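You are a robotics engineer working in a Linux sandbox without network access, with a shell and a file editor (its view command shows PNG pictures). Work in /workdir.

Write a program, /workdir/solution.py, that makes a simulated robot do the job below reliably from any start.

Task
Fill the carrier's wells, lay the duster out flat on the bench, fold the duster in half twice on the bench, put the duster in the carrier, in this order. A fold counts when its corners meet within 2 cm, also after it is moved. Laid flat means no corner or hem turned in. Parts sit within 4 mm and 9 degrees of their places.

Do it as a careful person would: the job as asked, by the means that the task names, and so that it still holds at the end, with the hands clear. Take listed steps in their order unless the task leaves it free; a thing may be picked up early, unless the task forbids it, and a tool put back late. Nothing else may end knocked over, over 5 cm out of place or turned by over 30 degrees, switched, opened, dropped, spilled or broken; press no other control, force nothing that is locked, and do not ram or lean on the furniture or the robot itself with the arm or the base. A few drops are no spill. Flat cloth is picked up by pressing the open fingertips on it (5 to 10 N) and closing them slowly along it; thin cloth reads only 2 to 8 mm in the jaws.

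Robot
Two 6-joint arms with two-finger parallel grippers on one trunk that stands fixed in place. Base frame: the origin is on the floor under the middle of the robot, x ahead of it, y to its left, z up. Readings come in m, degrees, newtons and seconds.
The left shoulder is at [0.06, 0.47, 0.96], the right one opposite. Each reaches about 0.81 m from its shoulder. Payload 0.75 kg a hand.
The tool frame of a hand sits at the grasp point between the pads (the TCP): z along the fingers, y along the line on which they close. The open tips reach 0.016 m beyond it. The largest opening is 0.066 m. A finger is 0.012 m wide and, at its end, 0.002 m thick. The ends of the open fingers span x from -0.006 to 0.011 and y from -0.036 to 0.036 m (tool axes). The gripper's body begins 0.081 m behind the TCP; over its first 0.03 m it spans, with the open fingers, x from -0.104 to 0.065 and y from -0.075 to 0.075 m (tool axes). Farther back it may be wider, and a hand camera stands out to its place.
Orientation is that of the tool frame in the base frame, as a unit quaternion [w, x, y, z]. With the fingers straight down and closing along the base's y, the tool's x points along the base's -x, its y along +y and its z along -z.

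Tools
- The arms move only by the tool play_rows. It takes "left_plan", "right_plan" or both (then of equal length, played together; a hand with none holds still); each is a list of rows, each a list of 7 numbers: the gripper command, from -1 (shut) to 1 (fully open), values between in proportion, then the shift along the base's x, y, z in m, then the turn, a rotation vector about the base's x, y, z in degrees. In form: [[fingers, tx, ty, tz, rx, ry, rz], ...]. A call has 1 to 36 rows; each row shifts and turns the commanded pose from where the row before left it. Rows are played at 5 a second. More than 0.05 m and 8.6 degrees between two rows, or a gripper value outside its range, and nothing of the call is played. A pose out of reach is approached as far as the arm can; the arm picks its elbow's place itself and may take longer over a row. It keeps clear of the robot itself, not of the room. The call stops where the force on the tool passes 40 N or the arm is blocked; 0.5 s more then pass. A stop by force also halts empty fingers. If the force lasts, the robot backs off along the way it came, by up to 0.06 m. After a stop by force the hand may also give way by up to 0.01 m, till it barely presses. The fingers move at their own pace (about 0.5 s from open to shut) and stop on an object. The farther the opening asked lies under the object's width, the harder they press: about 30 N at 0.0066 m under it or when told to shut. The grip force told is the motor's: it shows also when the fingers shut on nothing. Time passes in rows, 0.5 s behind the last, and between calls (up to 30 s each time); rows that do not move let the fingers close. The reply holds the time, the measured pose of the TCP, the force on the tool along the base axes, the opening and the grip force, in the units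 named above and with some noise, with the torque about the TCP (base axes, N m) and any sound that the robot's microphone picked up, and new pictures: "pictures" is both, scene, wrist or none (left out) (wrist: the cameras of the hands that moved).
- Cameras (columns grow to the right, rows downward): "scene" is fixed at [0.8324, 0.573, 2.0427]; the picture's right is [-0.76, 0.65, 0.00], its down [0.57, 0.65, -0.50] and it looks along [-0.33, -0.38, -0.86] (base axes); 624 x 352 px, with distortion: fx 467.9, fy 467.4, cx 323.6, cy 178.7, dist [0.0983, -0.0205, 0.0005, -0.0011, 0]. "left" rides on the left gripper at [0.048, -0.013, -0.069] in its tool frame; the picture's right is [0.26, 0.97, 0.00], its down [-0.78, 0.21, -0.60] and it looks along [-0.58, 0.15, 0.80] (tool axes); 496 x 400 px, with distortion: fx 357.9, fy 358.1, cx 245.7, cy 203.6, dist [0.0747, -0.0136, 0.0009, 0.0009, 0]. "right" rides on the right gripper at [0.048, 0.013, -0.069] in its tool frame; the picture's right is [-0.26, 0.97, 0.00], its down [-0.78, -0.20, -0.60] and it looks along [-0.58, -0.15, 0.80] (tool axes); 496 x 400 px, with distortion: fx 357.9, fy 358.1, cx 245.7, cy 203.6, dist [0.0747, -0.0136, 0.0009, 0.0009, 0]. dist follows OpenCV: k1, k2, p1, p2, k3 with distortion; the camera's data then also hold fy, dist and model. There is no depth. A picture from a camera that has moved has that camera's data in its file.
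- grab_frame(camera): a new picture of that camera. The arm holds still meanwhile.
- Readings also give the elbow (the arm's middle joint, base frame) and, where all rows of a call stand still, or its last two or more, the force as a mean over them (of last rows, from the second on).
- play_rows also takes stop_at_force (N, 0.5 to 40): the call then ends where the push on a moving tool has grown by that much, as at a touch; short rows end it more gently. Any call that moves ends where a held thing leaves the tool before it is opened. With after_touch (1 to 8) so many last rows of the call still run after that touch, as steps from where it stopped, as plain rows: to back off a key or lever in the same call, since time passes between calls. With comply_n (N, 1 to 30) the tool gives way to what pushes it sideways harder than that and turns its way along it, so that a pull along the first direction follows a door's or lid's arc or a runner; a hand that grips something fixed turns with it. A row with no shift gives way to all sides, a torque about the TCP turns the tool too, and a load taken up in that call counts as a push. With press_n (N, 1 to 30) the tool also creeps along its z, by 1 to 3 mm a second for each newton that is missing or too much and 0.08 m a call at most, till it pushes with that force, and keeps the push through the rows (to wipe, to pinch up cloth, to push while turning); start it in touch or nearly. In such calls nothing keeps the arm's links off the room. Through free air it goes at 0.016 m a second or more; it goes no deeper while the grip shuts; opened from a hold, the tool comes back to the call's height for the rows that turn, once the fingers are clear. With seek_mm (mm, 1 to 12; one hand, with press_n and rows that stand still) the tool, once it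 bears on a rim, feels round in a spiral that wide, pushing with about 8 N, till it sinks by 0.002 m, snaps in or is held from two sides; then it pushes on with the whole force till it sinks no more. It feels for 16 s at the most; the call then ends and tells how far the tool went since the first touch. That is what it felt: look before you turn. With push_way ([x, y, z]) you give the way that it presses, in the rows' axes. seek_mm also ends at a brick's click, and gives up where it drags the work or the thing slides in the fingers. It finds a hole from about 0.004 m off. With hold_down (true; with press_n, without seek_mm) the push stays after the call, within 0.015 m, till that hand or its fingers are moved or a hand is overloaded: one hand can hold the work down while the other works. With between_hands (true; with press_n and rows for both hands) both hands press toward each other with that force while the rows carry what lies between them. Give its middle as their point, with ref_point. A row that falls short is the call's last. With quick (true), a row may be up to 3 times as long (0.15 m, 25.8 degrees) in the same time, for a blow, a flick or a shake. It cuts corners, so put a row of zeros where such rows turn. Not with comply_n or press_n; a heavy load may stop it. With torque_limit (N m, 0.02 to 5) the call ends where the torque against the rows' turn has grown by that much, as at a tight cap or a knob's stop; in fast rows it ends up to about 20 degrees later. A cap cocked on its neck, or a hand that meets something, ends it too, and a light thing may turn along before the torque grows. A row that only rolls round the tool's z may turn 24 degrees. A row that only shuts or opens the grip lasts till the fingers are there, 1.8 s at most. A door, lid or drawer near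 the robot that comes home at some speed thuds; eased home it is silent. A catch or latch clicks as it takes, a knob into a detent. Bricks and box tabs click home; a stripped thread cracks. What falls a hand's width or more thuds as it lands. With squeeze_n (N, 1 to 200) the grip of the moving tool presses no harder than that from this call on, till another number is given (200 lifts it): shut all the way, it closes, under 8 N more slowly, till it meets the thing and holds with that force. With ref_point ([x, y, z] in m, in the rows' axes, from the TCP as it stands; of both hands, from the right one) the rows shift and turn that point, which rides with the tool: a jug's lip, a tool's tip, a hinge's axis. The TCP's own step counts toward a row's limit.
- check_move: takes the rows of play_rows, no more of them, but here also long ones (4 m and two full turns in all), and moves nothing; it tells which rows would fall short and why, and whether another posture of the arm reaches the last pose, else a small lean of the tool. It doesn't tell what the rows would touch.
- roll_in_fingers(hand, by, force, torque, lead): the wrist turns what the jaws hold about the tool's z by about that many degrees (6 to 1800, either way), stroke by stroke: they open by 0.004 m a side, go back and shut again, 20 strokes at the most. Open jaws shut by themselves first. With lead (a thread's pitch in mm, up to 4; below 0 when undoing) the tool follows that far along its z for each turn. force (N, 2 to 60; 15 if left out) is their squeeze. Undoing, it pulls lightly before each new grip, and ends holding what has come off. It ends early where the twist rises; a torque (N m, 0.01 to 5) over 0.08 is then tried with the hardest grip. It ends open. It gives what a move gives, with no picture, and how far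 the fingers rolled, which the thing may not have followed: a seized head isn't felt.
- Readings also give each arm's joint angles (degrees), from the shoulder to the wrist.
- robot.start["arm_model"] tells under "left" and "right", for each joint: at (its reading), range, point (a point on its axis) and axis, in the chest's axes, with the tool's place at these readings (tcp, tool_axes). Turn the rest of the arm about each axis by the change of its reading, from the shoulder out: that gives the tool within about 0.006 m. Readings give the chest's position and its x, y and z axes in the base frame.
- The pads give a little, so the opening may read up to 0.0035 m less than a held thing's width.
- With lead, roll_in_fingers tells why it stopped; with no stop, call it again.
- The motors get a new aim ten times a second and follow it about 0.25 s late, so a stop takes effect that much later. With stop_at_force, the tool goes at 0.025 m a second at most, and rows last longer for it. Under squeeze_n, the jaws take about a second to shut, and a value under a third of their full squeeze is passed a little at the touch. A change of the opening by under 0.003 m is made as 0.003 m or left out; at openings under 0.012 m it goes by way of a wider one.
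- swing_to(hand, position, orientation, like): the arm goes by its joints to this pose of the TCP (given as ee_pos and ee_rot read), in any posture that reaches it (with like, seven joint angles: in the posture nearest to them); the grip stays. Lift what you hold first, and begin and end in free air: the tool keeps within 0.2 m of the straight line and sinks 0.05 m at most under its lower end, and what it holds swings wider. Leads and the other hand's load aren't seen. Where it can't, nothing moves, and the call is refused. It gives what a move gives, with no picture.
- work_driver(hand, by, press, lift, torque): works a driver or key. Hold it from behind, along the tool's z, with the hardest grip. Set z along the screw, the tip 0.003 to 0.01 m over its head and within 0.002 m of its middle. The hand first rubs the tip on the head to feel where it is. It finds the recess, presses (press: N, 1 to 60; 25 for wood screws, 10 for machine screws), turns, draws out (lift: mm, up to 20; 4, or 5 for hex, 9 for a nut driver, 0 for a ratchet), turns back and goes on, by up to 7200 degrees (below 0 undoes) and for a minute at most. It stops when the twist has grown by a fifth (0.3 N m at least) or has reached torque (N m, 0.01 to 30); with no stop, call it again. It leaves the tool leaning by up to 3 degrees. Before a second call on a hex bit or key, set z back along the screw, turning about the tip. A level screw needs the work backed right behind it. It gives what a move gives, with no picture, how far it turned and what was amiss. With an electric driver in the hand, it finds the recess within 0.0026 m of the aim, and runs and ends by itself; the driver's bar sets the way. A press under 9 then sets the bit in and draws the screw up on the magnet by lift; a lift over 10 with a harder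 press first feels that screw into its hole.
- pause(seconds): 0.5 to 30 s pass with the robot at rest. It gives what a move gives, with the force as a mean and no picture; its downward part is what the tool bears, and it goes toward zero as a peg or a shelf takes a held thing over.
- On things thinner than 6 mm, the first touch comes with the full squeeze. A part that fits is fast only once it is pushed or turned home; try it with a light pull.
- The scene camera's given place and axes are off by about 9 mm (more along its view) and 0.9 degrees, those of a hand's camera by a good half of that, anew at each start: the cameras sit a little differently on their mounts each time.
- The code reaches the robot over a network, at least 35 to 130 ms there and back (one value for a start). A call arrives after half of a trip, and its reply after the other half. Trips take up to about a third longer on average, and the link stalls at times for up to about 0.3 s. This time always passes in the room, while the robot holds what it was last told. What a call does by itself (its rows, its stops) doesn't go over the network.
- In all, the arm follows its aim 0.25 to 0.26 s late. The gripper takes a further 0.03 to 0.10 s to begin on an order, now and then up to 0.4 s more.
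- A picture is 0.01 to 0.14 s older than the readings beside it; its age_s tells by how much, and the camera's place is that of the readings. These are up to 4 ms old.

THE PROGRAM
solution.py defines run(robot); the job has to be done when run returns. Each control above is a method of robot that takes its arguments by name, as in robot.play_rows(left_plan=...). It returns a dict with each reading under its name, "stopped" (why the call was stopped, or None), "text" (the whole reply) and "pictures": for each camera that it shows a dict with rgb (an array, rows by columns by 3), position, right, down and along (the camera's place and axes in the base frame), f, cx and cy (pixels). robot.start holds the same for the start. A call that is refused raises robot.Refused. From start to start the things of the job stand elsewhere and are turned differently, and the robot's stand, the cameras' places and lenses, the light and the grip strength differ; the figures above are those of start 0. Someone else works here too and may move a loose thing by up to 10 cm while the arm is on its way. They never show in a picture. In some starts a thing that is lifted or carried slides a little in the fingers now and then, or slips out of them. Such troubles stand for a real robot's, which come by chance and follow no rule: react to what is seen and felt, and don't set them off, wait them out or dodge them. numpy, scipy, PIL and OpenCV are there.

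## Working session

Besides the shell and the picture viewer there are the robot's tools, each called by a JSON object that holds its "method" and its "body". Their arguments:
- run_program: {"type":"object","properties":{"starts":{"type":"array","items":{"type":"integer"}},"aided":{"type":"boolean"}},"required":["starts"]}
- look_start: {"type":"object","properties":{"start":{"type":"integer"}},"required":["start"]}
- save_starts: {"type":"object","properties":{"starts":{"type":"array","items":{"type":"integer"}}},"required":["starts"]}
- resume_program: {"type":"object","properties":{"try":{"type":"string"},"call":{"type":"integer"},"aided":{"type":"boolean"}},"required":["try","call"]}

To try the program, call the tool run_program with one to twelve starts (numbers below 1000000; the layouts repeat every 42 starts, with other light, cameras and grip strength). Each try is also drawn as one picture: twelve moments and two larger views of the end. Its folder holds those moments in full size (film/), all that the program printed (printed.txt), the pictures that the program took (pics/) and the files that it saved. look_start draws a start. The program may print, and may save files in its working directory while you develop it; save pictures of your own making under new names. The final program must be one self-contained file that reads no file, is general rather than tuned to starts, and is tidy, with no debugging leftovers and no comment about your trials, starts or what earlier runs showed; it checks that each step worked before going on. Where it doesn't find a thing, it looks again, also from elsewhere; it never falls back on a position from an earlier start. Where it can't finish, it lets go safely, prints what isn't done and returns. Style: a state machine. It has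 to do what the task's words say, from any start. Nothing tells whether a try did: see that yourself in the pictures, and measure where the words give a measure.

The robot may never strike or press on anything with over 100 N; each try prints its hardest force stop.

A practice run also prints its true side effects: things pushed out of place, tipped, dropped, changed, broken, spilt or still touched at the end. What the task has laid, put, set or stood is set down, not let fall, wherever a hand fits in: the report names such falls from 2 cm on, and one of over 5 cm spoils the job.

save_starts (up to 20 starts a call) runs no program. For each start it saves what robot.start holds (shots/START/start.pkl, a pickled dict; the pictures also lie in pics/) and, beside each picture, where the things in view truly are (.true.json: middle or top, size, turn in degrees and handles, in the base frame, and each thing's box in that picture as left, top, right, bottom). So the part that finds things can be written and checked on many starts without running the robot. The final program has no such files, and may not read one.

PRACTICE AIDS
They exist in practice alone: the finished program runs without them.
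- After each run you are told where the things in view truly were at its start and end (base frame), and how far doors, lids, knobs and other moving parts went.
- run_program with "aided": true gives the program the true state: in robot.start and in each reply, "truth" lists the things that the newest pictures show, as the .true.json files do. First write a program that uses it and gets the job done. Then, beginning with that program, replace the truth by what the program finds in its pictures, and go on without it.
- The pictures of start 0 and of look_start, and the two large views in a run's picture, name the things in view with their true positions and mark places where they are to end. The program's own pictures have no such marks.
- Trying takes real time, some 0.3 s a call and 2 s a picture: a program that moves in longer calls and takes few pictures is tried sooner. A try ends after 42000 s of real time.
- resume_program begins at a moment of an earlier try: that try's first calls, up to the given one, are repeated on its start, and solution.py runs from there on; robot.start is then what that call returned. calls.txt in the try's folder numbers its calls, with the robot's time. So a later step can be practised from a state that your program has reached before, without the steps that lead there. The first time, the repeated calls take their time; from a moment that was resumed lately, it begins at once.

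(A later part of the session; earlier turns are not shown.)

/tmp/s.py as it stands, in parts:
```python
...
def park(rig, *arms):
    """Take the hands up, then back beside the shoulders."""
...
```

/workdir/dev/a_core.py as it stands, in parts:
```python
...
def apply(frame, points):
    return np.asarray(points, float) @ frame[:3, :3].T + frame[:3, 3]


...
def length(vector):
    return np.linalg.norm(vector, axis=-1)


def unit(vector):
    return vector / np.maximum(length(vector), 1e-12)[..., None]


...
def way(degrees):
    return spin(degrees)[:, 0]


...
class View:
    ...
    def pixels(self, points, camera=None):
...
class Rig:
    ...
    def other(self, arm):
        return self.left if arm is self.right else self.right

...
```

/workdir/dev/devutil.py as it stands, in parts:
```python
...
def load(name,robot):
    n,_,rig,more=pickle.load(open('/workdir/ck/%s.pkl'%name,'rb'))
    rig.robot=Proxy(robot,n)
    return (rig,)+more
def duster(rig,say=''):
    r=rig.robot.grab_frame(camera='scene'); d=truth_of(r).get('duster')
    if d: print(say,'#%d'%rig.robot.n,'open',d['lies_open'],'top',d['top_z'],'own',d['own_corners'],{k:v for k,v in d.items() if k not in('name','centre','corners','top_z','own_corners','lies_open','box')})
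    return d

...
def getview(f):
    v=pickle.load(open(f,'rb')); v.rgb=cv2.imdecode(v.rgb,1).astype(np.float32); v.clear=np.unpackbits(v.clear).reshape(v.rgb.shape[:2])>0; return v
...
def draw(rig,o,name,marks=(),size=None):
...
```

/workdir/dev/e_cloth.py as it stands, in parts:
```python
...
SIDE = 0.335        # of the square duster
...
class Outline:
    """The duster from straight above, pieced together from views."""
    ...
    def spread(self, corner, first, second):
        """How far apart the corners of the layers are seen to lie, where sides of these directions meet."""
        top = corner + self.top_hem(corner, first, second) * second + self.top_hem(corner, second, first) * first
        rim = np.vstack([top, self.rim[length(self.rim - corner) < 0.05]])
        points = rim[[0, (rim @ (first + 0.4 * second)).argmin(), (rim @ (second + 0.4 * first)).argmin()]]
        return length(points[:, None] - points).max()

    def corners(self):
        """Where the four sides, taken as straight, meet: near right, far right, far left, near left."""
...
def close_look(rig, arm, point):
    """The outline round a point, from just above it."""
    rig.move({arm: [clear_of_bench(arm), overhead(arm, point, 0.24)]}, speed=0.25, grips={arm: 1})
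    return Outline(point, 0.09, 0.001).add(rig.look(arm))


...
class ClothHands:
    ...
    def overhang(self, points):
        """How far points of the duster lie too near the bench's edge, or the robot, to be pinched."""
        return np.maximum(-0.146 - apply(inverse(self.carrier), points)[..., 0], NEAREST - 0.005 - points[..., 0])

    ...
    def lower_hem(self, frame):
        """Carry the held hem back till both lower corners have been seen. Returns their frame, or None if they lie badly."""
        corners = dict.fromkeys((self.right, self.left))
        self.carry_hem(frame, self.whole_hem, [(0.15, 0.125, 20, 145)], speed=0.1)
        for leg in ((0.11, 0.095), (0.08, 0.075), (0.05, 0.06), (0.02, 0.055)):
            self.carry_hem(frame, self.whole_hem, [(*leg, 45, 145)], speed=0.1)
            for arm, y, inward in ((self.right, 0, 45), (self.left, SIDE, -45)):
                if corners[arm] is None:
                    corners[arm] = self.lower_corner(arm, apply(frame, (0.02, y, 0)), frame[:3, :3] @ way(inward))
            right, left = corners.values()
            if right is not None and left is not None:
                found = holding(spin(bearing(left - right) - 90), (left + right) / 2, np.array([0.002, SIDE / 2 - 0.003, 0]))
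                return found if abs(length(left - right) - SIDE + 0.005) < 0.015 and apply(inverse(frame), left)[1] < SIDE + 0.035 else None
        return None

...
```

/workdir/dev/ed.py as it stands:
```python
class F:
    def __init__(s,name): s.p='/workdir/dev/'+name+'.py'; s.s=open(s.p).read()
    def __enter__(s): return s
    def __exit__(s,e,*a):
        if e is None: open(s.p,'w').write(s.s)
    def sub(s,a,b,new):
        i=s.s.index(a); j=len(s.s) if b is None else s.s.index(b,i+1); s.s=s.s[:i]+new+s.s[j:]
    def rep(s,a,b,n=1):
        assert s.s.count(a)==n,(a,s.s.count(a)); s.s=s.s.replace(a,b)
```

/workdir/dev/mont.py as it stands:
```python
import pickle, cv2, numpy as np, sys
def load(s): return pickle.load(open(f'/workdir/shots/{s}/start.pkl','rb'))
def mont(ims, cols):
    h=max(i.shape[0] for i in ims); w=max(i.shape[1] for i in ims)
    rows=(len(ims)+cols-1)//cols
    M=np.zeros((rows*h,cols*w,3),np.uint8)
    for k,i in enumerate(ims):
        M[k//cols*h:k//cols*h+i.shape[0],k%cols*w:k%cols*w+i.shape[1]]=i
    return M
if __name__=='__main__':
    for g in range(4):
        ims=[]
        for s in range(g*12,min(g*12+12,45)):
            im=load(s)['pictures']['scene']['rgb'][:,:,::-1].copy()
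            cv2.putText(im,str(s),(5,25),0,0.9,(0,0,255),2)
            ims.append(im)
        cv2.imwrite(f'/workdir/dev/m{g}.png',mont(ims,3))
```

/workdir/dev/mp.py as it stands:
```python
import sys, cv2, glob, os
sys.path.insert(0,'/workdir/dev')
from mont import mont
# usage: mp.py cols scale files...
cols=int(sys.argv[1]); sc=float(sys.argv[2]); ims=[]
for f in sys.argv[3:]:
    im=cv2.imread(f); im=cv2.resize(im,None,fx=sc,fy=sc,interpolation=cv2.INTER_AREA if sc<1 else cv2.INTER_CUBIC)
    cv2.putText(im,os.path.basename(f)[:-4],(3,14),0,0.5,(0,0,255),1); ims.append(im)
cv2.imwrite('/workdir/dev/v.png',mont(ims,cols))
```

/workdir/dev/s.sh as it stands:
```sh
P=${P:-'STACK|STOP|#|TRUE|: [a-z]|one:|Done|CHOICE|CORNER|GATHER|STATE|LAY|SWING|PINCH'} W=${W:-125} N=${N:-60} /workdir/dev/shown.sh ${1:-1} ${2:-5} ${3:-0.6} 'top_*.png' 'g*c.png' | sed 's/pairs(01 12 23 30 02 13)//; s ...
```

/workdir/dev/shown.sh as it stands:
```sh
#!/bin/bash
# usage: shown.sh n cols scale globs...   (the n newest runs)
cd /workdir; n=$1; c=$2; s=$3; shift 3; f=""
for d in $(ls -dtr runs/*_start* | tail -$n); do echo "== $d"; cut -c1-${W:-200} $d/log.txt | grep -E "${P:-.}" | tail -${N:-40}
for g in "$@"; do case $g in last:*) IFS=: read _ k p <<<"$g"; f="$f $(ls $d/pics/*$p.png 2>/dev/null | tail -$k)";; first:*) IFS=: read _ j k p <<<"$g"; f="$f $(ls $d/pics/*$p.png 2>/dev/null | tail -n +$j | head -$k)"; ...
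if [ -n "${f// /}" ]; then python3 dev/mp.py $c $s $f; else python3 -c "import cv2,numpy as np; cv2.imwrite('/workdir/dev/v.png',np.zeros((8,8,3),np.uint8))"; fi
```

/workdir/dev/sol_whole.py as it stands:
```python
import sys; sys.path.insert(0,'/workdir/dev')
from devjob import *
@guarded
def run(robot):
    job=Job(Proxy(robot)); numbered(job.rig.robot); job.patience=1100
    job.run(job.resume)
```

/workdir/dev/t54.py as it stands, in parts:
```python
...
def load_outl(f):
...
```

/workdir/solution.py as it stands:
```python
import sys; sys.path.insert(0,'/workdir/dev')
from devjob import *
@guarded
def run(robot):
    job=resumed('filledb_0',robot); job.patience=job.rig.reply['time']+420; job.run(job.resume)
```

```bash
cd /workdir/dev; cat > /tmp/e.py <<'E'
from ed import F
with F('e_cloth') as f:
    f.rep('''def survey(rig, expected):
    """Look until the whole outline of the duster has been seen. Returns None if it is not there."""
    arm, outline, aim = rig.left if expected[1] > -0.08 else rig.right, Outline(expected, 0.55), expected
    park(rig, rig.other(arm))
''','''def onlooker(rig, point):
    """The arm that is to look at a point. The other one gets out of its way."""
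    arm = rig.left if point[1] > -0.08 else rig.right
    park(rig, rig.other(arm))
    return arm


def survey(rig, expected):
    """Look until the whole outline of the duster has been seen. Returns None if it is not there."""
    arm, outline, aim = onlooker(rig, expected), Outline(expected, 0.55), expected
''',1)
    f.rep('''def find_duster(''','''def corner_spread(rig, corners, index):
    """From close by: how far apart the layers lie at one corner of the folded duster."""
    corner, arm = corners[index], onlooker(rig, corners.mean(0))
    first, second = unit(corners[[index - 1, index - 3]] - corner)
    outline = close_look(rig, arm, corner + 0.02 * (first + second))
    draw(rig, outline, 'spread', [corner]); print('   SPREAD %d %.0f' % (index, 1e3 * outline.spread(corner, first, second)))  # DEV
    return outline.spread(corner, first, second)


def find_duster(''',1)
with F('g_job') as f:
    f.sub('        allowance = 0.004 if','        draw(self.rig, self.outline, str(folds))','''        self.expected, folds = self.outline.middle, self.neat_folds()
''')
    f.rep('''    def inspect_duster(self):''','''    def neat_folds(self):
        """How often the duster is seen to be neatly folded; None if it is not, nor lies flat within reach."""
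        outline = self.outline
        folds = outline.folds(min(0.0008 * self.layings, 0.007) if self.folds is None else 0.004)
        if folds == 0 and self.hands.overhang(outline.rim).max() > 0:
            return None
        for index, most in {1: ((0, 0.035), (3, 0.035)), 2: ((3, 0.0165),)}.get(folds, ()):
            if corner_spread(self.rig, outline.corners(), index) > most:
                return None
        return folds

    def inspect_duster(self):''',1)
E
PYTHONPATH=. python3 /tmp/e.py; sed -i "s/STATE|LAY/STATE|SPREAD|LAY/" s.sh; python3 build.py /tmp/sol.py; grep -n "def true_duster" -A3 devutil.py
```

```text
2365 lines
unbound set()
unused [] ['TIGHT']
57:def true_duster(rig):
58-    d=truth_of(rig.reply).get('duster')
59-    return (np.array(d['own_corners']),d) if d else (None,None)
60-def draw(rig,o,name,marks=(),size=None):
```

{"method": "resume_program", "body": {"try": "069_start0", "call": 300, "aided": true}}

```text
start 0: the program ran to its end; ended at 808 s after 188 calls; force stops 0; side effects: none; picture: runs/165_start0/film.png
truly, at the start (base frame, m): screen spray middle [0.606, -0.273, 0.796], turned -85.0 degrees; contact cleaner middle [0.595, -0.143, 0.791], turned -85.0 degrees; dusting brush middle [0.585, -0.019, 0.784], turned -85.0 degrees; heat paste middle [0.612, -0.338, 0.767], turned -85.0 degrees; solder dispenser middle [0.601, -0.208, 0.775], turned -85.0 degrees; fuse pack middle [0.59, -0.079, 0.77], turned -85.0 degrees; duster middle [0.475, 0.264, 0.761], its own corners [[0.448, 0.268, 0.741], [0.4, 0.195, 0.761], [0.602, 0.248, 0.741], [0.502, 0.373, 0.742]], 24% lying open; bench top [0.594, -0.098, 0.74], turned -85.0 degrees; carrier top [0.409, -0.129, 0.744], turned -85.0 degrees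; folded blue t-shirt middle [0.522, -0.591, 0.769], turned -84.0 degrees; folded blue t-shirt middle [0.529, -0.597, 0.749], turned -87.0 degrees
truly, at the end (base frame, m): screen spray middle [0.495, -0.266, 0.796], turned -140.0 degrees; contact cleaner middle [0.5, -0.329, 0.791], turned -100.0 degrees; dusting brush middle [0.426, -0.272, 0.784], turned -49.0 degrees; heat paste middle [0.433, -0.335, 0.767], turned -52.0 degrees; solder dispenser middle [0.356, -0.279, 0.775], turned -80.0 degrees; fuse pack middle [0.362, -0.341, 0.77], turned -85.0 degrees; duster middle [0.403, -0.132, 0.748], its own corners [[0.325, -0.057, 0.746], [0.324, -0.054, 0.747], [0.323, -0.054, 0.757], [0.324, -0.059, 0.745]], 26% lying open; bench top [0.594, -0.098, 0.74], turned -85.0 degrees; carrier top [0.409, -0.128, 0.744], turned -85.0 degrees; blue plug middle [0.261, 0.661, 0.746], turned -85.0 degrees; blue lead middle [0.391, 0.671, 0.743]; folded blue t-shirt middle [0.522, -0.591, 0.769], turned -84.0 degrees; folded blue t-shirt middle [0.529, -0.597, 0.749], turned -87.0 degrees; white plug middle [0.253, 0.716, 0.746], turned -85.0 degrees; white lead middle [0.387, 0.726, 0.743]; yellow plug middle [0.257, 0.771, 0.746], turned -85.0 degrees
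```

```bash
cd /workdir; dev/s.sh 1 5 0.6
```

```text
== runs/165_start0
303 TRUE open 0.24 top 0.809 [ 90 210 160 118 155 206] z [ 1 21 1 2]
303 STATE folds None t=477
303 CHOICE 5.8 (111, 99, array([0.5977, 0.2508]))
311 TRUE open 0.32 top 0.802 [ 90 170 295 144 214 229] z [ 1 19 1 2]
311 STATE folds None t=496
311 CHOICE 3.4 (58, 93, None)
320 PINCH r t=512 lean 30 w 2.0 
328 PINCH l t=524 lean 3 w 2.0 
338 LAY span 0.279 release at 0.240 0.025
350 TRUE open 0.78 top 0.759 [333 259 318 267 422 415] z [1 1 2 8]
350 STATE folds None t=563
350 CHOICE 1.8 (90, 97, None)
359 PINCH r t=581 lean 15 w 2.0 
367 PINCH l t=593 lean 3 w 2.0 
369 SWING span 0.279 reach 0.310
387 TRUE open 1.0 top 0.751 [331 330 333 330 473 464] z [5 1 1 4]
387 STATE folds 0 t=628
396 PINCH r t=646 lean 6 w 2.4 
404 PINCH l t=658 lean 3 w 2.0 
413 CORNER right []
414 CORNER left [array([11., 2])]
416 CORNER right []
418 CORNER right [array([ 2., 11])]
432 SPREAD 0 20
434 SPREAD 3 9
434 TRUE open 0.51 top 0.758 [323 17 333 8 337 319] z [ 6 10 1 1]
434 STATE folds 1 t=706
444 PINCH l t=722 lean 4 w 3.1 
455 SPREAD 3 9
455 TRUE open 0.26 top 0.76 [ 5 10 16 5 12 10] z [ 2 3 13 1]
455 STATE folds 2 t=741
465 SPREAD 3 11
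465 TRUE open 0.27 top 0.759 [ 5 9 15 5 11 10] z [ 2 3 12 1]
465 STATE folds 2 t=760
473 PINCH under r t=779 lean 47 w 65.3 miss [-1 2 1] 
474 PINCH r t=782 lean 47 w 3.4 
479 STACK stowed max 13 xy 5 [324 -59 5] rel [1 2 1] [0 5 2] [-1 5 12]
485 SPREAD 3 0
485 TRUE open 0.26 top 0.761 [ 3 10 13 2 12 5] z [ 6 7 17 5]
485 STATE folds 2 t=802
488 Done.
```

View /workdir/dev/v.png

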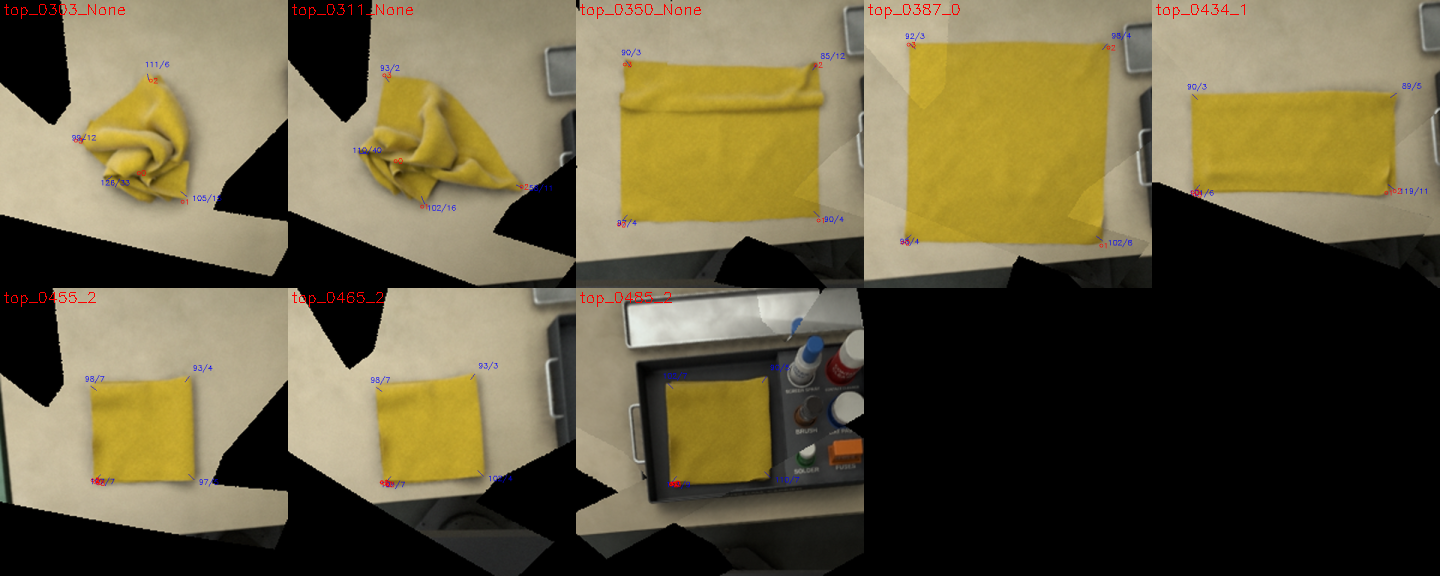

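```bash
cd /workdir/runs/165_start0; python3 ../../dev/mp.py 5 0.9 near_039*tip.png near_04*spread.png near_0418_hem.png near_0352* near_0353* 2>&1 | tail -1; grep -E "^(42[0-9]|419|37[0-9]) " log.txt | grep carried | cut -c1-120 | tail -12; ls near_* | tr '\n' ' '
```

```text
372    carried r t=602 tip [0.491 0.075 0.874] lean 45 str 0.91 F [0.8 0.5 0.9] w 2.0 miss [4. 4. 6.] 
372    carried l t=602 tip [0.491 0.357 0.874] lean 1 str 0.76 F [ 5.  -2.4 -0.5] w 2.0 miss [4. 1. 6.] 
373    carried r t=603 tip [0.366 0.076 0.826] lean 20 str 0.93 F [-4.7 -7.3  1. ] w 2.0 miss [-1.  3. -1.] 
373    carried l t=603 tip [0.361 0.359 0.827] lean 1 str 0.54 F [ 4.1 -1.4 -0.3] w 2.0 miss [ 4. -1. -2.] 
374    carried r t=605 tip [0.304 0.078 0.782] lean 25 str 0.86 F [ 5.   6.8 -2.7] w 2.0 miss [-1.  1. -2.] 
374    carried l t=605 tip [0.303 0.358 0.781] lean 25 str 0.39 F [ 1.  -0.9  2.1] w 2.0 miss [-0. -0. -1.] 
375    carried r t=606 tip [0.282 0.071 0.754] lean 25 str 0.83 F [0.9 1.7 1.6] w 2.0 miss [ 1.  1. -0.] 
375    carried l t=606 tip [0.283 0.363 0.754] lean 25 str 0.36 F [ 0.8 -0.1  1.6] w 2.0 miss [ 0.  1. -0.] 
419    carried r t=679 tip [0.347 0.085 0.778] lean 24 str 0.91 F [-4.  -7.3  1.5] w 2.4 miss [2. 3. 2.] 
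419    carried l t=679 tip [0.357 0.368 0.783] lean 25 str 0.49 F [ 3.3  0.2 -2.4] w 2.0 miss [-1. -1. -3.] 
420    carried r t=680 tip [0.329 0.083 0.757] lean 25 str 0.89 F [ 5.   9.7 -3.5] w 2.7 miss [-1. -1. -3.] 
420    carried l t=680 tip [0.335 0.371 0.754] lean 25 str 0.45 F [ 1.2 -1.1  2. ] w 2.0 miss [ 2.  2. -0.] 
near_0314_tip.png near_0322_tip.png near_0353_tip.png near_0361_tip.png near_0390_tip.png near_0398_tip.png near_0413_hem.png near_0414_hem.png near_0416_hem.png near_0418_hem.png near_0432_spread.png near_0434_spread.png near_0455_spread.png near_0465_spread.png near_0485_spread.png 
```

```bash
cd /workdir/runs/165_start0; python3 ../../dev/mp.py 5 0.9 near_0390_tip.png near_0432_spread.png near_0434_spread.png near_0455_spread.png near_0485_spread.png 2>&1 | tail -1; cat ../../dev/mp.py | tail -3; sed -n '419,426p' calls.txt
```

```text
    im=cv2.imread(f); im=cv2.resize(im,None,fx=sc,fy=sc,interpolation=cv2.INTER_AREA if sc<1 else cv2.INTER_CUBIC)
    cv2.putText(im,os.path.basename(f)[:-4],(3,14),0,0.5,(0,0,255),1); ims.append(im)
cv2.imwrite('/workdir/dev/v.png',mont(ims,cols))
419 679.1 s play_rows
420 680.4 s play_rows
421 682.7 s play_rows
422 684.8 s play_rows
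423 686.2 s play_rows
424 690.3 s play_rows
425 692.7 s play_rows
426 693.5 s play_rows
```

View /workdir/dev/v.png

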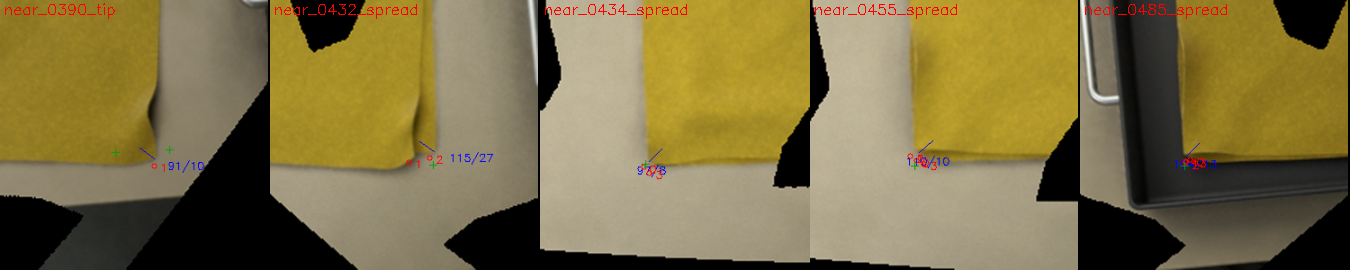

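```bash
cd /workdir/dev; cat > t55.py <<'E'
from t54 import *
# signed offsets (x ahead, y left, z) of fresh strips and packets
for lg in sorted(glob.glob('/workdir/runs/%s*/log.txt'%sys.argv[1])):
    last=None
    for f in sorted(glob.glob(lg[:-7]+'outl/*')):
        c,d=pickle.load(gzip.open(f))[5:]
        if c is None: continue
        D=length(c[:,None]-c); k=2 if 0.23<d['lies_open']<0.3 and D.max()<0.05 else 1 if 0.47<d['lies_open']<0.56 and np.sort(D,1)[:,1].max()<0.05 else None
        if k and k!=last:
            o,c,d=load_outl(f); q=o.corners(); Y=unit(q[3]-q[0]); M=np.array([np.cross(Y,UP),Y,UP]); c=c@M.T; I=lambda v:(v*1e3).round().astype(int)
            if k==1:
                g=np.argsort(c[:,1]); print(f.split('/')[3][:3],f.split('/')[-1][:4],'strip',*[I(np.diff(c[p[np.argsort(c[p,2])]],axis=0)[0]) for p in (g[:2],g[2:])])
            else: g=np.argsort(c[:,2]); print(f.split('/')[3][:3],f.split('/')[-1][:4],'packet',*I(c[g[1:]]-c[g[0]]))
        last=k
E
python3 t55.py '1[3-9]' | grep -vE "^(14[02-9]|15[014-9]|16[0-3])"
```

```text
138 0281 strip [5 3 1] [ 2 -3  8]
138 0305 packet [ 2 -2  2] [12  3  8] [ 7 -2  9]
139 0402 strip [13 12  0] [-15  -8   8]
139 0318 strip [ 3 -6  1] [-1 -2  3]
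141 0373 strip [4 6 8] [2 2 6]
141 0394 packet [2 2 1] [1 8 2] [-2  2  4]
152 0303 strip [ -8 -13   1] [2 3 5]
152 0481 strip [10  6  0] [1 2 2]
153 0315 strip [ -8 -12   1] [2 2 5]
153 0334 packet [2 2 4] [ 1 -4 11] [-4 -3 19]
165 0434 strip [-3 14  9] [4 4 5]
165 0455 packet [2 5 1] [5 9 2] [ 5  9 12]
```

```bash
cd /workdir/dev; sed -i 's/np.array(\[0.002, SIDE \/ 2 - 0.003, 0\]))/np.array([0.004, SIDE \/ 2, 0]))/' e_cloth.py; grep -c "0.004, SIDE / 2, 0" e_cloth.py; sed -i 's/patience=1100/patience=900/' sol_whole.py; cp sol_whole.py ../solution.py
cat > q.sh <<'E'
# compact log of the last n runs
for d in $(ls -dtr /workdir/runs/*_start* | tail -${1:-1}); do echo; echo "== $(basename $d)"; grep -E 'STOP|#|TRUE|: [a-z]|one:|Done|CHOICE|GATHER|STATE|SPREAD|LAY|SWING|PINCH' $d/log.txt | sed -E 's/pairs\(01 12 23 30 02 13\)//; s/ +/ /g; s/\. / /g; s/\.\]/]/g; s/\[ /[/g; s/^[0-9]+ PINCH (.*) t=.* lean ([0-9]+) .* w ([0-9.-]+).*/\1\2:\3/; s/^[0-9]+ TRUE open ([0-9.]+) top [0-9.]+/\1/; s/^([0-9]+) STATE folds (.*)/=> \2 #\1@/; s/^[0-9]+ CHOICE ([0-9.inf-]+).*array.*/c\1drag/; s/^[0-9]+ CHOICE ([0-9.inf-]+).*/c\1/; s/^[0-9]+ SPREAD . /s/; s/^[0-9]+ (LAY|SWING) span 0(.[0-9]+) (release at|reach) 0(.[0-9]{2}).*/\1\2,\4/; s/^[0-9]+ STOP.*as much as was asked.*//' | cut -c1-${W:-100} | tr '\n' ' ' | tr '@' '\n' | sed 's/  */ /g' | tail -${N:-24}; done
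E
chmod +x q.sh; ./q.sh 1; cat shown.sh
```

```text
1

== 165_start0
0.24 [90 210 160 118 155 206] z [1 21 1 2] => None t=477 #303
 c5.8drag 0.32 [90 170 295 144 214 229] z [1 19 1 2] => None t=496 #311
 c3.4 r30:2.0 l3:2.0 LAY.279,.24 0.78 [333 259 318 267 422 415] z [1 1 2 8] => None t=563 #350
 c1.8 r15:2.0 l3:2.0 SWING.279,.31 1.0 [331 330 333 330 473 464] z [5 1 1 4] => 0 t=628 #387
 r6:2.4 l3:2.0 s20 s9 0.51 [323 17 333 8 337 319] z [6 10 1 1] => 1 t=706 #434
 l4:3.1 s9 0.26 [5 10 16 5 12 10] z [2 3 13 1] => 2 t=741 #455
 s11 0.27 [5 9 15 5 11 10] z [2 3 12 1] => 2 t=760 #465
 under r47:65.3 r47:3.4 s0 0.26 [3 10 13 2 12 5] z [6 7 17 5] => 2 t=802 #485
 488 Done. #!/bin/bash
# usage: shown.sh n cols scale globs...   (the n newest runs)
cd /workdir; n=$1; c=$2; s=$3; shift 3; f=""
for d in $(ls -dtr runs/*_start* | tail -$n); do echo "== $d"; cut -c1-${W:-200} $d/log.txt | grep -E "${P:-.}" | tail -${N:-40}
for g in "$@"; do case $g in last:*) IFS=: read _ k p <<<"$g"; f="$f $(ls $d/pics/*$p.png 2>/dev/null | tail -$k)";; first:*) IFS=: read _ j k p <<<"$g"; f="$f $(ls $d/pics/*$p.png 2>/dev/null | tail -n +$j | head -$k)";; *) f="$f $(ls $d/$g 2>/dev/null)";; esac; done; done
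if [ -n "${f// /}" ]; then python3 dev/mp.py $c $s $f; else python3 -c "import cv2,numpy as np; cv2.imwrite('/workdir/dev/v.png',np.zeros((8,8,3),np.uint8))"; fi
```

{"method": "run_program", "body": {"starts": [45,46], "aided": true}}

```text
start 45: the program ran to its end; ended at 998 s after 598 calls; force stops 0; side effects: none; picture: runs/166_start45/film.png
truly, at the start (base frame, m): screen spray middle [0.518, -0.439, 0.796], turned -95.0 degrees; contact cleaner middle [0.529, -0.309, 0.791], turned -95.0 degrees; dusting brush middle [0.539, -0.185, 0.784], turned -95.0 degrees; heat paste middle [0.513, -0.503, 0.767], turned -95.0 degrees; solder dispenser middle [0.523, -0.374, 0.775], turned -95.0 degrees; fuse pack middle [0.534, -0.244, 0.77], turned -95.0 degrees; duster middle [0.478, 0.113, 0.761], its own corners [[0.453, 0.121, 0.741], [0.393, 0.057, 0.761], [0.601, 0.076, 0.741], [0.523, 0.215, 0.742]], 24% lying open; carrier top [0.347, -0.264, 0.744], turned -95.0 degrees; house-call carrier middle [0.342, -0.329, 0.757], turned -95.0 degrees; long steel tray middle [0.526, -0.344, 0.746], turned -95.0 degrees
truly, at the end (base frame, m): screen spray middle [0.407, -0.414, 0.796], turned -54.0 degrees; contact cleaner middle [0.403, -0.477, 0.791], turned -119.0 degrees; dusting brush middle [0.339, -0.408, 0.784], turned -120.0 degrees; heat paste middle [0.335, -0.472, 0.767], turned 141.0 degrees; solder dispenser middle [0.27, -0.402, 0.775], turned -90.0 degrees; fuse pack middle [0.263, -0.464, 0.77], turned -95.0 degrees; duster middle [0.416, 0.158, 0.743], its own corners [[0.345, -0.001, 0.754], [0.343, -0.007, 0.749], [0.333, 0.324, 0.741], [0.33, 0.32, 0.747]], 51% lying open; bench top [0.535, -0.265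, 0.74], turned -95.0 degrees; carrier top [0.348, -0.264, 0.744], turned -95.0 degrees; house-call carrier middle [0.342, -0.329, 0.757], turned -95.0 degrees; folded blue t-shirt middle [0.382, -0.738, 0.769], turned -94.0 degrees; folded blue t-shirt middle [0.388, -0.746, 0.749], turned -96.0 degrees; long steel tray middle [0.526, -0.344, 0.746], turned -95.0 degrees

start 46: the program ran to its end; ended at 964 s after 585 calls; force stops 0; side effects: none; picture: runs/166_start46/film.png
truly, at the start (base frame, m): screen spray middle [0.566, -0.35, 0.796], turned -93.0 degrees; contact cleaner middle [0.574, -0.22, 0.791], turned -93.0 degrees; dusting brush middle [0.581, -0.095, 0.784], turned -93.0 degrees; heat paste middle [0.562, -0.415, 0.767], turned -93.0 degrees; solder dispenser middle [0.57, -0.285, 0.775], turned -93.0 degrees; fuse pack middle [0.578, -0.155, 0.77], turned -93.0 degrees; duster middle [0.5, 0.22, 0.761], its own corners [[0.475, 0.227, 0.741], [0.417, 0.161, 0.761], [0.624, 0.187, 0.741], [0.542, 0.324, 0.742]], 24% lying open; carrier top [0.382, -0.161, 0.744], turned -93.0 degrees; folded blue t-shirt middle [0.434, -0.634, 0.769], turned -92.0 degrees; folded blue t-shirt middle [0.44, -0.641, 0.749], turned -94.0 degrees
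truly, at the end (base frame, m): screen spray middle [0.44, -0.311, 0.796], turned -58.0 degrees; contact cleaner middle [0.436, -0.374, 0.791], turned -107.0 degrees; dusting brush middle [0.372, -0.308, 0.784], turned -71.0 degrees; heat paste middle [0.368, -0.371, 0.767], turned -86.0 degrees; solder dispenser middle [0.302, -0.304, 0.775], turned -77.0 degrees; fuse pack middle [0.298, -0.367, 0.77], turned -93.0 degrees; duster middle [0.433, 0.186, 0.743], its own corners [[0.581, 0.364, 0.741], [0.3, 0.322, 0.741], [0.271, 0.018, 0.741], [0.603, 0.031, 0.741]], 90% lying open; bench top [0.57, -0.155, 0.74], turned -93.0 degrees; carrier top [0.377, -0.163, 0.744], turned -94.0 degrees; folded blue t-shirt middle [0.434, -0.634, 0.769], turned -92.0 degrees; folded blue t-shirt middle [0.44, -0.641, 0.749], turned -94.0 degrees; house-call carrier middle [0.373, -0.228, 0.757], turned -94.0 degrees
```

```bash
cd /workdir; dev/q.sh 2; dev/s.sh 2 7 0.42 >/dev/null
```

```text
== 166_start46
 78 STOP row 4 (right hand): the force on the tool changed by as much as was asked; the 183 STOP row 8 (right hand): it sank and bears again, or is held from two sides; the com 193 #193 ['right hand out of reach, approached as far as the arm can: row 8 (row 8: joint 6 at its e 195 #195 ["right hand out of reach, approached as far as the arm can: row 3 (row 3: the arm would me 0.24 [90 210 160 118 154 206] z [1 21 1 2] => None t=311 #201
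 c5.6drag 0.31 [89 171 307 138 216 224] z [1 20 1 2] => None t=331 #211
 c3.2 r21:2.6 l10:1.8 LAY.279,.30 0.99 [333 330 322 334 465 468] z [1 1 1 5] => 0 t=404 #253
 r3:2.1 l3:1.1 SWING.279,.31 327 fold_first: the duster's lower half does not lie straight 1.0 [331 326 335 335 473 465] z [6 1 1 4] => 0 t=525 #336
 r3:1.9 l3:1.6 s5 s3 0.51 [325 19 336 7 334 327] z [6 3 4 1] => 1 t=596 #382
 s4 s3 0.51 [326 19 336 7 335 327] z [6 3 4 1] => 1 t=624 #400
 l2:4.4 s0 0.27 [13 11 15 5 12 12] z [2 13 13 1] => 2 t=660 #423
 s0 0.28 [13 11 15 5 12 12] z [2 13 13 1] => 2 t=679 #433
 under r44:65.9 r45:3.7 0.27 [10 9 18 4 14 13] z [8 17 19 5] => None t=716 #451
 cinf l43:2.1 0.42 [187 85 156 157 272 92] z [3 1 3 17] => None t=757 #467
 c3.5 r30:1.8 478 open_duster: the duster's corner is no longer where it was seen 0.42 [189 83 156 156 272 93] z [4 1 3 17] => None t=794 #490
 c7.3drag 0.45 [215 68 166 148 280 100] z [4 1 3 17] => None t=815 #502
 c4.2drag 0.31 [97 59 91 61 135 81] z [1 1 3 12] => None t=835 #512
 c6.6drag 0.42 [162 61 154 83 220 94] z [1 1 3 6] => None t=853 #522
 cinf l1:2.9 0.37 [167 179 190 157 344 42] z [5 1 1 1] => None t=888 #537
 c3.6drag 0.38 [170 203 199 160 358 41] z [6 1 1 1] => None t=905 #547
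 c2.7 r30:2.2 l4:2.6 SWING.279,.31 585 Not done: the duster is not laid flat and folded twice; the duster is not in the carrier. 
== 166_start45
 0.24 [90 210 159 117 155 205] z [1 21 1 2] => None t=286 #189
 c5.5drag 0.33 [90 166 302 148 218 231] z [1 20 1 2] => None t=308 #199
 c2.9 r3:2.3 l24:1.7 LAY.279,.32 1.0 [332 335 336 335 477 469] z [1 1 1 6] => 0 t=377 #237
 r3:2.3 l3:2.0 s18 s0 0.51 [323 16 339 2 339 323] z [3 1 5 1] => 1 t=453 #282
 l3:3.0 s28 0.25 [26 9 23 2 25 25] z [2 14 5 1] => None t=488 #303
 cinf l1:2.3 0.31 [63 292 164 140 285 131] z [9 1 10 21] => None t=518 #318
 c3.2drag 0.31 [63 299 165 139 287 137] z [10 1 10 21] => None t=537 #328
 c3.7drag 0.3 [67 252 145 143 281 114] z [5 1 10 32] => None t=555 #336
 c4.0drag 0.32 [68 295 164 150 295 134] z [6 1 10 20] => None t=572 #344
 c3.5drag 0.33 [72 250 132 162 289 119] z [1 1 10 16] => None t=588 #352
 c1.7 r35:2.0 l3:2.0 LAY.175,.29 0.58 [126 277 173 243 247 338] z [17 10 1 6] => None t=653 #391
 c5.0drag 0.55 [138 273 172 204 229 321] z [7 10 1 6] => None t=675 #403
 c4.7drag 0.52 [138 273 156 185 230 299] z [7 10 1 7] => None t=694 #415
 c1.1 r3:2.6 l3:1.7 LAY.245,.31 0.69 [170 264 227 225 310 315] z [5 1 6 7] => None t=760 #453
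 c4.3 r3:2.6 l3:2.0 LAY.235,.31 0.84 [246 290 244 328 417 370] z [1 7 4 4] => None t=826 #491
 c2.2 r3:1.3 l3:1.7 SWING.279,.31 0.98 [327 325 332 331 473 457] z [7 1 2 6] => 0 t=891 #528
 r3:2.3 l3:1.3 598 Not done: the duster is not folded twice; the duster is not in the carrier. 
```

```bash
cd /workdir/runs; grep -E "^(27[0-9]|28[0-9]|29[0-9]|30[0-3]) " 166_start45/log.txt | grep -E "SHAPE|EDGE|carried l|PINCH" | cut -c1-150 | sed 's/  */ /g'; grep -E "SHAPE|CORNER.*array" 166_start46/log.txt | head -24 | cut -c1-150| sed 's/  */ /g'; python3 ../dev/mp.py 5 0.6 166_start45/top_0282* 166_start45/top_0303* 166_start46/top_0382* 166_start46/top_0423* 166_start46/top_0451*; cp ../dev/v.png /tmp/a.png;  python3 ../dev/mp.py 5 0.96 166_start45/near_0280_s* 166_start45/near_0303_s* 166_start46/near_0380_s* 166_start46/near_0423_s* 166_start46/near_0433_s*; python3 -c "
import cv2,numpy as np
a,b=cv2.imread('/tmp/a.png'),cv2.imread('/workdir/dev/v.png'); w=min(a.shape[1],b.shape[1]); cv2.imwrite('/workdir/dev/v.png',np.vstack([a[:,:w],b[:,:w]]))"
```

```text
278 SHAPE area 0.0575 sides [173. 338. 165. 342.] corners [-13. -4. -3. -3.] strays [-6. -4. -2. -8.] [6. 2. 4. 4.] at [0.3144 0.0329]
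284 EDGE -0.0010 -0.0030
286 EDGE -0.0007 0.0040
292 PINCH l t=469 tip [0.392 0.071 0.765] lean 3 str 0.87 F [ 0.4 -1. -4.1] w 3.0 
293 carried l t=470 tip [0.395 0.1 0.809] lean 0 str 0.83 F [ 5.4 -6. -0.9] w 2.6 miss [-1. 1. -1.] 
295 carried l t=475 tip [0.414 0.291 0.797] lean 31 str 0.62 F [ 0.4 -0.4 0.7] w 2.6 miss [ 4. 2. -5.] 
296 carried l t=477 tip [0.424 0.328 0.759] lean 30 str 0.63 F [-3.9 0.8 1.4] w 2.6 miss [-1. -0. -1.] 
301 SHAPE area 0.0284 sides [170. 160. 168. 176.] corners [ -7. -4. -1. -16.] strays [ -2. -2. -10. -8.] [2. 4. 7. 4.] at [0.3349 0.2114]
201 SHAPE area 0.0259 sides [190. 201. 166. 100.] corners [ -5. -30. -7. -11.] strays [-23. -21. -7. -7.] [10. 6. 14. 21.] at [0.4602 0.1459]
211 SHAPE area 0.0328 sides [326. 187. 87. 233.] corners [-18. -55. 3. -2.] strays [-43. -46. 2. -20.] [ 5. 15. 8. 13.] at [0.3785 0.0092]
253 SHAPE area 0.1097 sides [332. 330. 334. 329.] corners [ -4. -12. 4. -5.] strays [-11. -2. -2. -3.] [3. 6. 6. 3.] at [0.2672 0.0205]
286 CORNER left [array([-36., -42.])]
288 CORNER right [array([-23., 41.])]
300 CORNER left [array([-27., -41.])]
302 CORNER right [array([ 7., 70.])]
314 CORNER left [array([-21., -42.])]
318 CORNER right [array([-29., 54.])]
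336 SHAPE area 0.1114 sides [330. 337. 335. 330.] corners [-5. -6. -3. -2.] strays [-3. -3. -2. -2.] [4. 3. 4. 4.] at [ 0.262 -0.0006]
366 CORNER left [array([-27., -9.])]
368 CORNER right [array([-16., -4.])]
378 SHAPE area 0.0568 sides [169. 338. 166. 336.] corners [-5. -2. -2. -1.] strays [-3. -2. -2. -2.] [4. 2. 3. 3.] at [0.293 0.0076]
396 SHAPE area 0.0568 sides [168. 337. 167. 336.] corners [-4. -3. -1. -0.] strays [-2. -2. -2. -2.] [4. 2. 4. 3.] at [0.2935 0.0438]
421 SHAPE area 0.0295 sides [172. 172. 174. 170.] corners [-4. -2. -8. -9.] strays [-2. -3. -4. -3.] [2. 4. 3. 2.] at [0.3004 0.2098]
431 SHAPE area 0.0299 sides [171. 173. 175. 172.] corners [-5. 0. -6. -7.] strays [-3. -3. -5. -3.] [2. 5. 2. 2.] at [0.3086 0.0813]
451 SHAPE area 0.0301 sides [170. 174. 179. 170.] corners [-7. -3. -5. -5.] strays [-4. -2. -3. -3.] [3. 6. 3. 2.] at [ 0.2852 -0.2475]
467 SHAPE area 0.0467 sides [179. 278. 132. 366.] corners [-46. -9. -13. -17.] strays [-37. -8. -11. -37.] [ 9. 5. 13. 22.] at [0.3399 0.1181]
490 SHAPE area 0.0470 sides [176. 295. 134. 353.] corners [-48. -10. -22. -13.] strays [-39. -14. -16. -38.] [10. 5. 17. 19.] at [0.3368 0.1192]
502 SHAPE area 0.0504 sides [307. 140. 359. 190.] corners [ -8. -20. -21. -55.] strays [-13. -15. -45. -45.] [ 6. 24. 16. 7.] at [0.4192 0.0198]
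512 SHAPE area 0.0349 sides [224. 177. 232. 184.] corners [-52. -14. -36. -2.] strays [-43. -29. -26. -43.] [11. 18. 12. 2.] at [0.3784 0.1531]
522 SHAPE area 0.0466 sides [303. 121. 301. 206.] corners [-33. -9. -17. -38.] strays [-23. -12. -35. -27.] [ 6. 16. 13. 3.] at [0.4178 0.003 ]
537 SHAPE area 0.0414 sides [355. 176. 350. 73.] corners [-18. -25. -42. -3.] strays [-17. -33. -35. -14.] [29. 6. 14. 21.] at [0.3844 0.0896]
547 SHAPE area 0.0424 sides [326. 180. 421. 75.] corners [ -2. -14. -64. -33.] strays [ -7. -55. -53. -30.] [15. 5. 26. 16.] at [0.4298 0.0573]
```

View /workdir/dev/v.png

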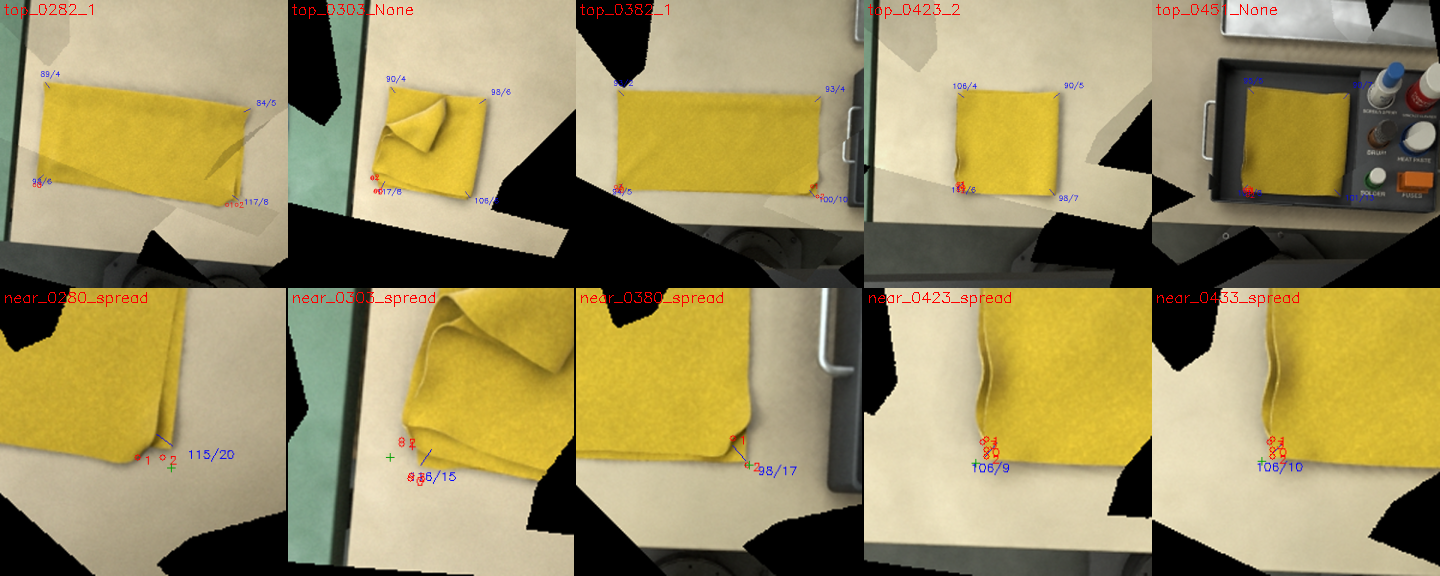

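```bash
cd /workdir/dev; cat > t56.py <<'E'
from replay import *
ims=[]
for run,lo,hi in (('165_start0',410,419),('166_start45',255,272),('166_start46',362,369),('138_start13',266,276),('141_start21',355,366),('139_start3',303,312)):
    for side in 'rl':
        fs=[f for f in sorted(glob.glob('/workdir/runs/%s/views/*_%s.pkl'%(run,side))) if lo<=int(os.path.basename(f)[:3])<=hi]
        fs=[f for f in fs if pickle.load(open(f,'rb')).width<0.01]
        v=getview(fs[0]); p=v.pixels(apply(v.tool,TIP)).ravel(); k=1.6
        im=cv2.warpAffine(v.rgb,np.array([[k,0,120-k*p[0]],[0,k,60-k*p[1]]]),(240,240),flags=cv2.INTER_CUBIC); im=np.ascontiguousarray(np.uint8(np.clip(255*(np.maximum(im,0)/255)**0.75,0,255))[...,::-1])
        cv2.putText(im,'%s %s %.1f'%(run,side,v.width*1e3),(2,12),0,0.45,(0,0,255),1); ims.append(im)
cv2.imwrite('v.png',np.vstack([np.hstack(ims[i::2]) for i in (0,1)]))
E
python3 t56.py
```

```text
(no output)
```

View /workdir/dev/v.png

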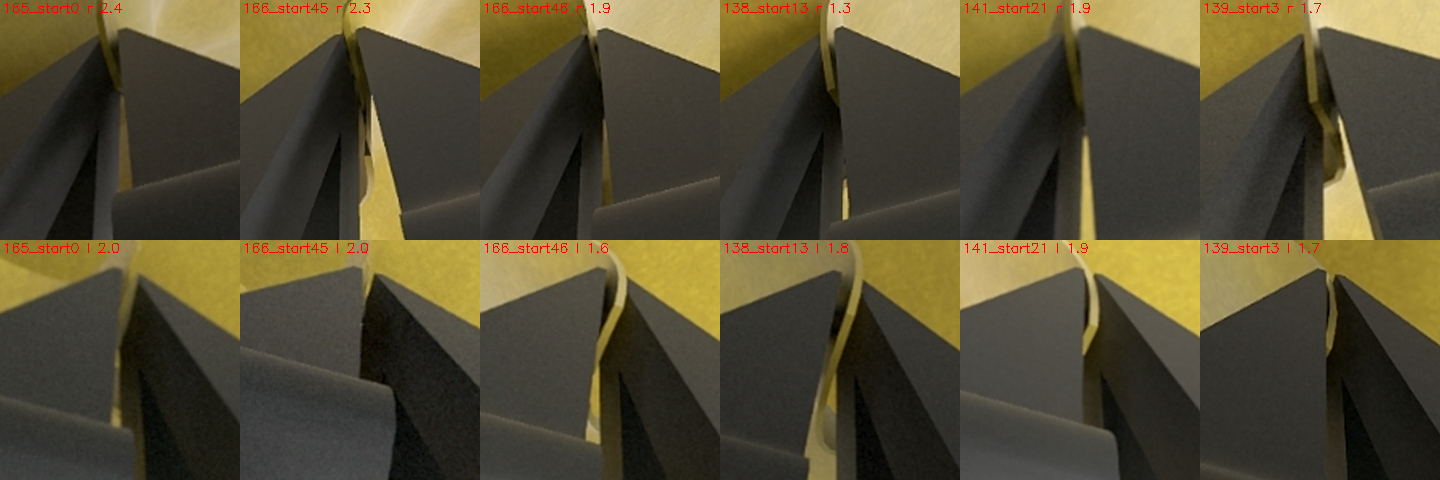

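```bash
cd /workdir/runs; grep -E "^ ?(7[0-9]|1[6-9][0-9]) " 166_start46/log.txt | cut -c1-250; sed -n '178,198p' 166_start46/calls.txt | cut -d' ' -f1,2 | tr '\n' ';'; sed -n '/^def set_down/,/^def [a-rt-z]/p' ../dev/c_parts.py | head -48; sed -n '/^def look_down/,/^def [a-km-z]/p' ../dev/c_parts.py ../dev/b_sight.py | head -12; sed -n '/^def viewpoint/,/^def cal/p' ../dev/d_setup.py
```

```text
 73    in hand 0.96 [-0.1  0.9  0.1  1.4  0.3 -0.7] 0.0401
 78    STOP row 4 (right hand): the force on the tool changed by as much as was asked; the 
161    rings 102 [-0.7973  0.1312  0.    ] -0.0
161    seated [0.71 0.39]
163 fuse pack score 0.83 [ 0.5851 -0.1517  0.7431] [-0.0002 -0.0003  1.    ] False
166    near 1.00 [-0.9958 -1.5577  3.9811]
171    in hand 1.00 [ 0.5 -0.   0.3  0.9 -0.  -1.4] 0.0413
175    in hand 0.97 [ 0.1  0.2  0.2  0.5 -0.1 -0.1] 0.0413
180    STOP row 4 (right hand): the force on the tool changed by as much as was asked; the 
183    STOP row 8 (right hand): it sank and bears again, or is held from two sides; the com
183    down [ 0.2333 -0.143  11.0115]
184    in hand 0.93 [  0.1  17.7   0.5   7.3   0.1 -10.3] 0.0413
186    in hand 0.87 [-0.6  3.8 -0.3  0.6  0.1 -0.9] 0.0413
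191    STOP row 3 (right hand): the force on the tool changed by as much as was asked; the 
193    #193 ['right hand out of reach, approached as far as the arm can: row 8 (row 8: joint 6 at its end (1 is at the shoulder); short by 0.0 m and 0.0 degrees)']
193    down [-5.0536  4.0213  2.5705]
195    #195 ["right hand out of reach, approached as far as the arm can: row 3 (row 3: the arm would meet the robot's body; short by 0.013 m and 0.0 degrees)"]
197    rings 71 [-9.8854 -1.5614  0.    ] -0.8
197    seated [0.46 0.29]
178 260.1;179 261.1;180 262.5;181 264.5;182 266.4;183 276.6;184 277.4;185 278.4;186 279.1;187 280.7;188 281.7;189 282.6;190 283.6;191 284.9;192 286.9;193 298.0;194 299.4;195 300.6;196 304.2;197 305.0;198 307.4;def set_down(rig, arm, part, held, goal):
    """Lower the part until its foot bears on the floor at the goal, and let it go there."""
    for attempt in range(4):
        over = shifted(goal @ inverse(held), UP * (DECK + 0.001))
        rig.move({arm: [shifted(over, UP * 0.005), over]}, speed=0.04)
        rig.settle({arm: over}, 0.001, 3)
        still_held(arm, part)
        rig.move({arm: shifted(over, -UP * 0.016)}, speed=0.025, stop_at_force=9)
        for press in range(3):
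            still_held(arm, part)
            height = (arm.tool @ held)[2, 3] - goal[2, 3]
            if height > 0.015 and attempt + press > 1:
                rig.play({arm: [None] * 8}, press_n=6, push_way=[0, 0, -1], seek_mm=5)
            elif height > 0.003 or not press:
                rig.play({arm: [None] * 7}, press_n=4 + press, push_way=[0, 0, -1])
        print('   down', ((arm.tool @ held)[:3, 3] - goal[:3, 3]) * 1e3)  # DEV
        if abs((arm.tool @ held)[2, 3] - goal[2, 3]) > 0.005 or arm.width < 0.012:
            held = in_fingers(rig, arm, part, held)
        if (arm.tool @ held)[2, 3] - goal[2, 3] < 0.007:
            rig.set_grip(arm, width_in(part, inverse(held)) + SPARE / 2)
            return True
        rig.move({arm: shifted(arm.tool, UP * 0.012)}, speed=0.04)
        held = in_fingers(rig, arm, part, held)
    return False


def seated(part, view, maps, well):
    """Whether the view shows the part standing in this well, rather than on its rim."""
    scores = []
    for shown, frame in ((part.sunk(), well), (part, shifted(well, UP * (DECK - FLOOR)))):
        frame, share = shown.fit(view, maps, frame, np.diag([0.02, 0.02, 0.03, 0.002, 0.002, 0.001]))
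        scores.append(share * shown.likeness(view, maps, frame, apart=0)[0])
        if length((apply(frame, UP * part.height) - well[:3, 3])[:2]) > 0.008:
            scores[-1] = 0.0
    print('   seated', np.round(scores, 2))  # DEV
    return scores[0] > max(0.3, scores[1] - 0.05)


def follow_carrier(calibration, view):
def look_down(rig, arm, point, distance, yaw=0.0):
    """A view of a point from above the parts, and its colours. yaw: from the arm's own direction."""
    rise(rig, arm)
    tool = viewpoint(arm, point, distance, yaw, 12, floor=OVER_PARTS + 0.02, spot=(0.0, -0.18))
    rig.move({arm: tool}, speed=0.2, grips={arm: 1})
    view = rig.look(arm)
    return view, colour_maps(view)


def let_go(rig):
    """Lower a part that is still held until it touches down, and open the fingers."""
    arm = rig.right
def viewpoint(arm, point, distance, yaw=0.0, lean=0.0, sway=0.0, floor=BENCH + 0.15, spot=(0.0, -0.1)):
    """A pose within reach that shows the point, as near as may be to the one asked for."""
    toward = arm.toward(point)
    for more in range(0, 70, 4):
        for sign in (1, -1):
            for farther in (0.0, 0.04, 0.08, 0.12, 0.18):
                rotation = turn(way(toward) * np.radians(sway)) @ hand(toward + yaw, lean + sign * more, toward)
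                tool = arm.aiming(rotation, point, distance + farther, spot)
                if tool[2, 3] > floor and rotation[2, 2] < -0.6 and arm.reaches(tool):
                    return tool
    raise Setback("no pose shows that place")


def calibrate_fingers(rig, calibration, arm):
```

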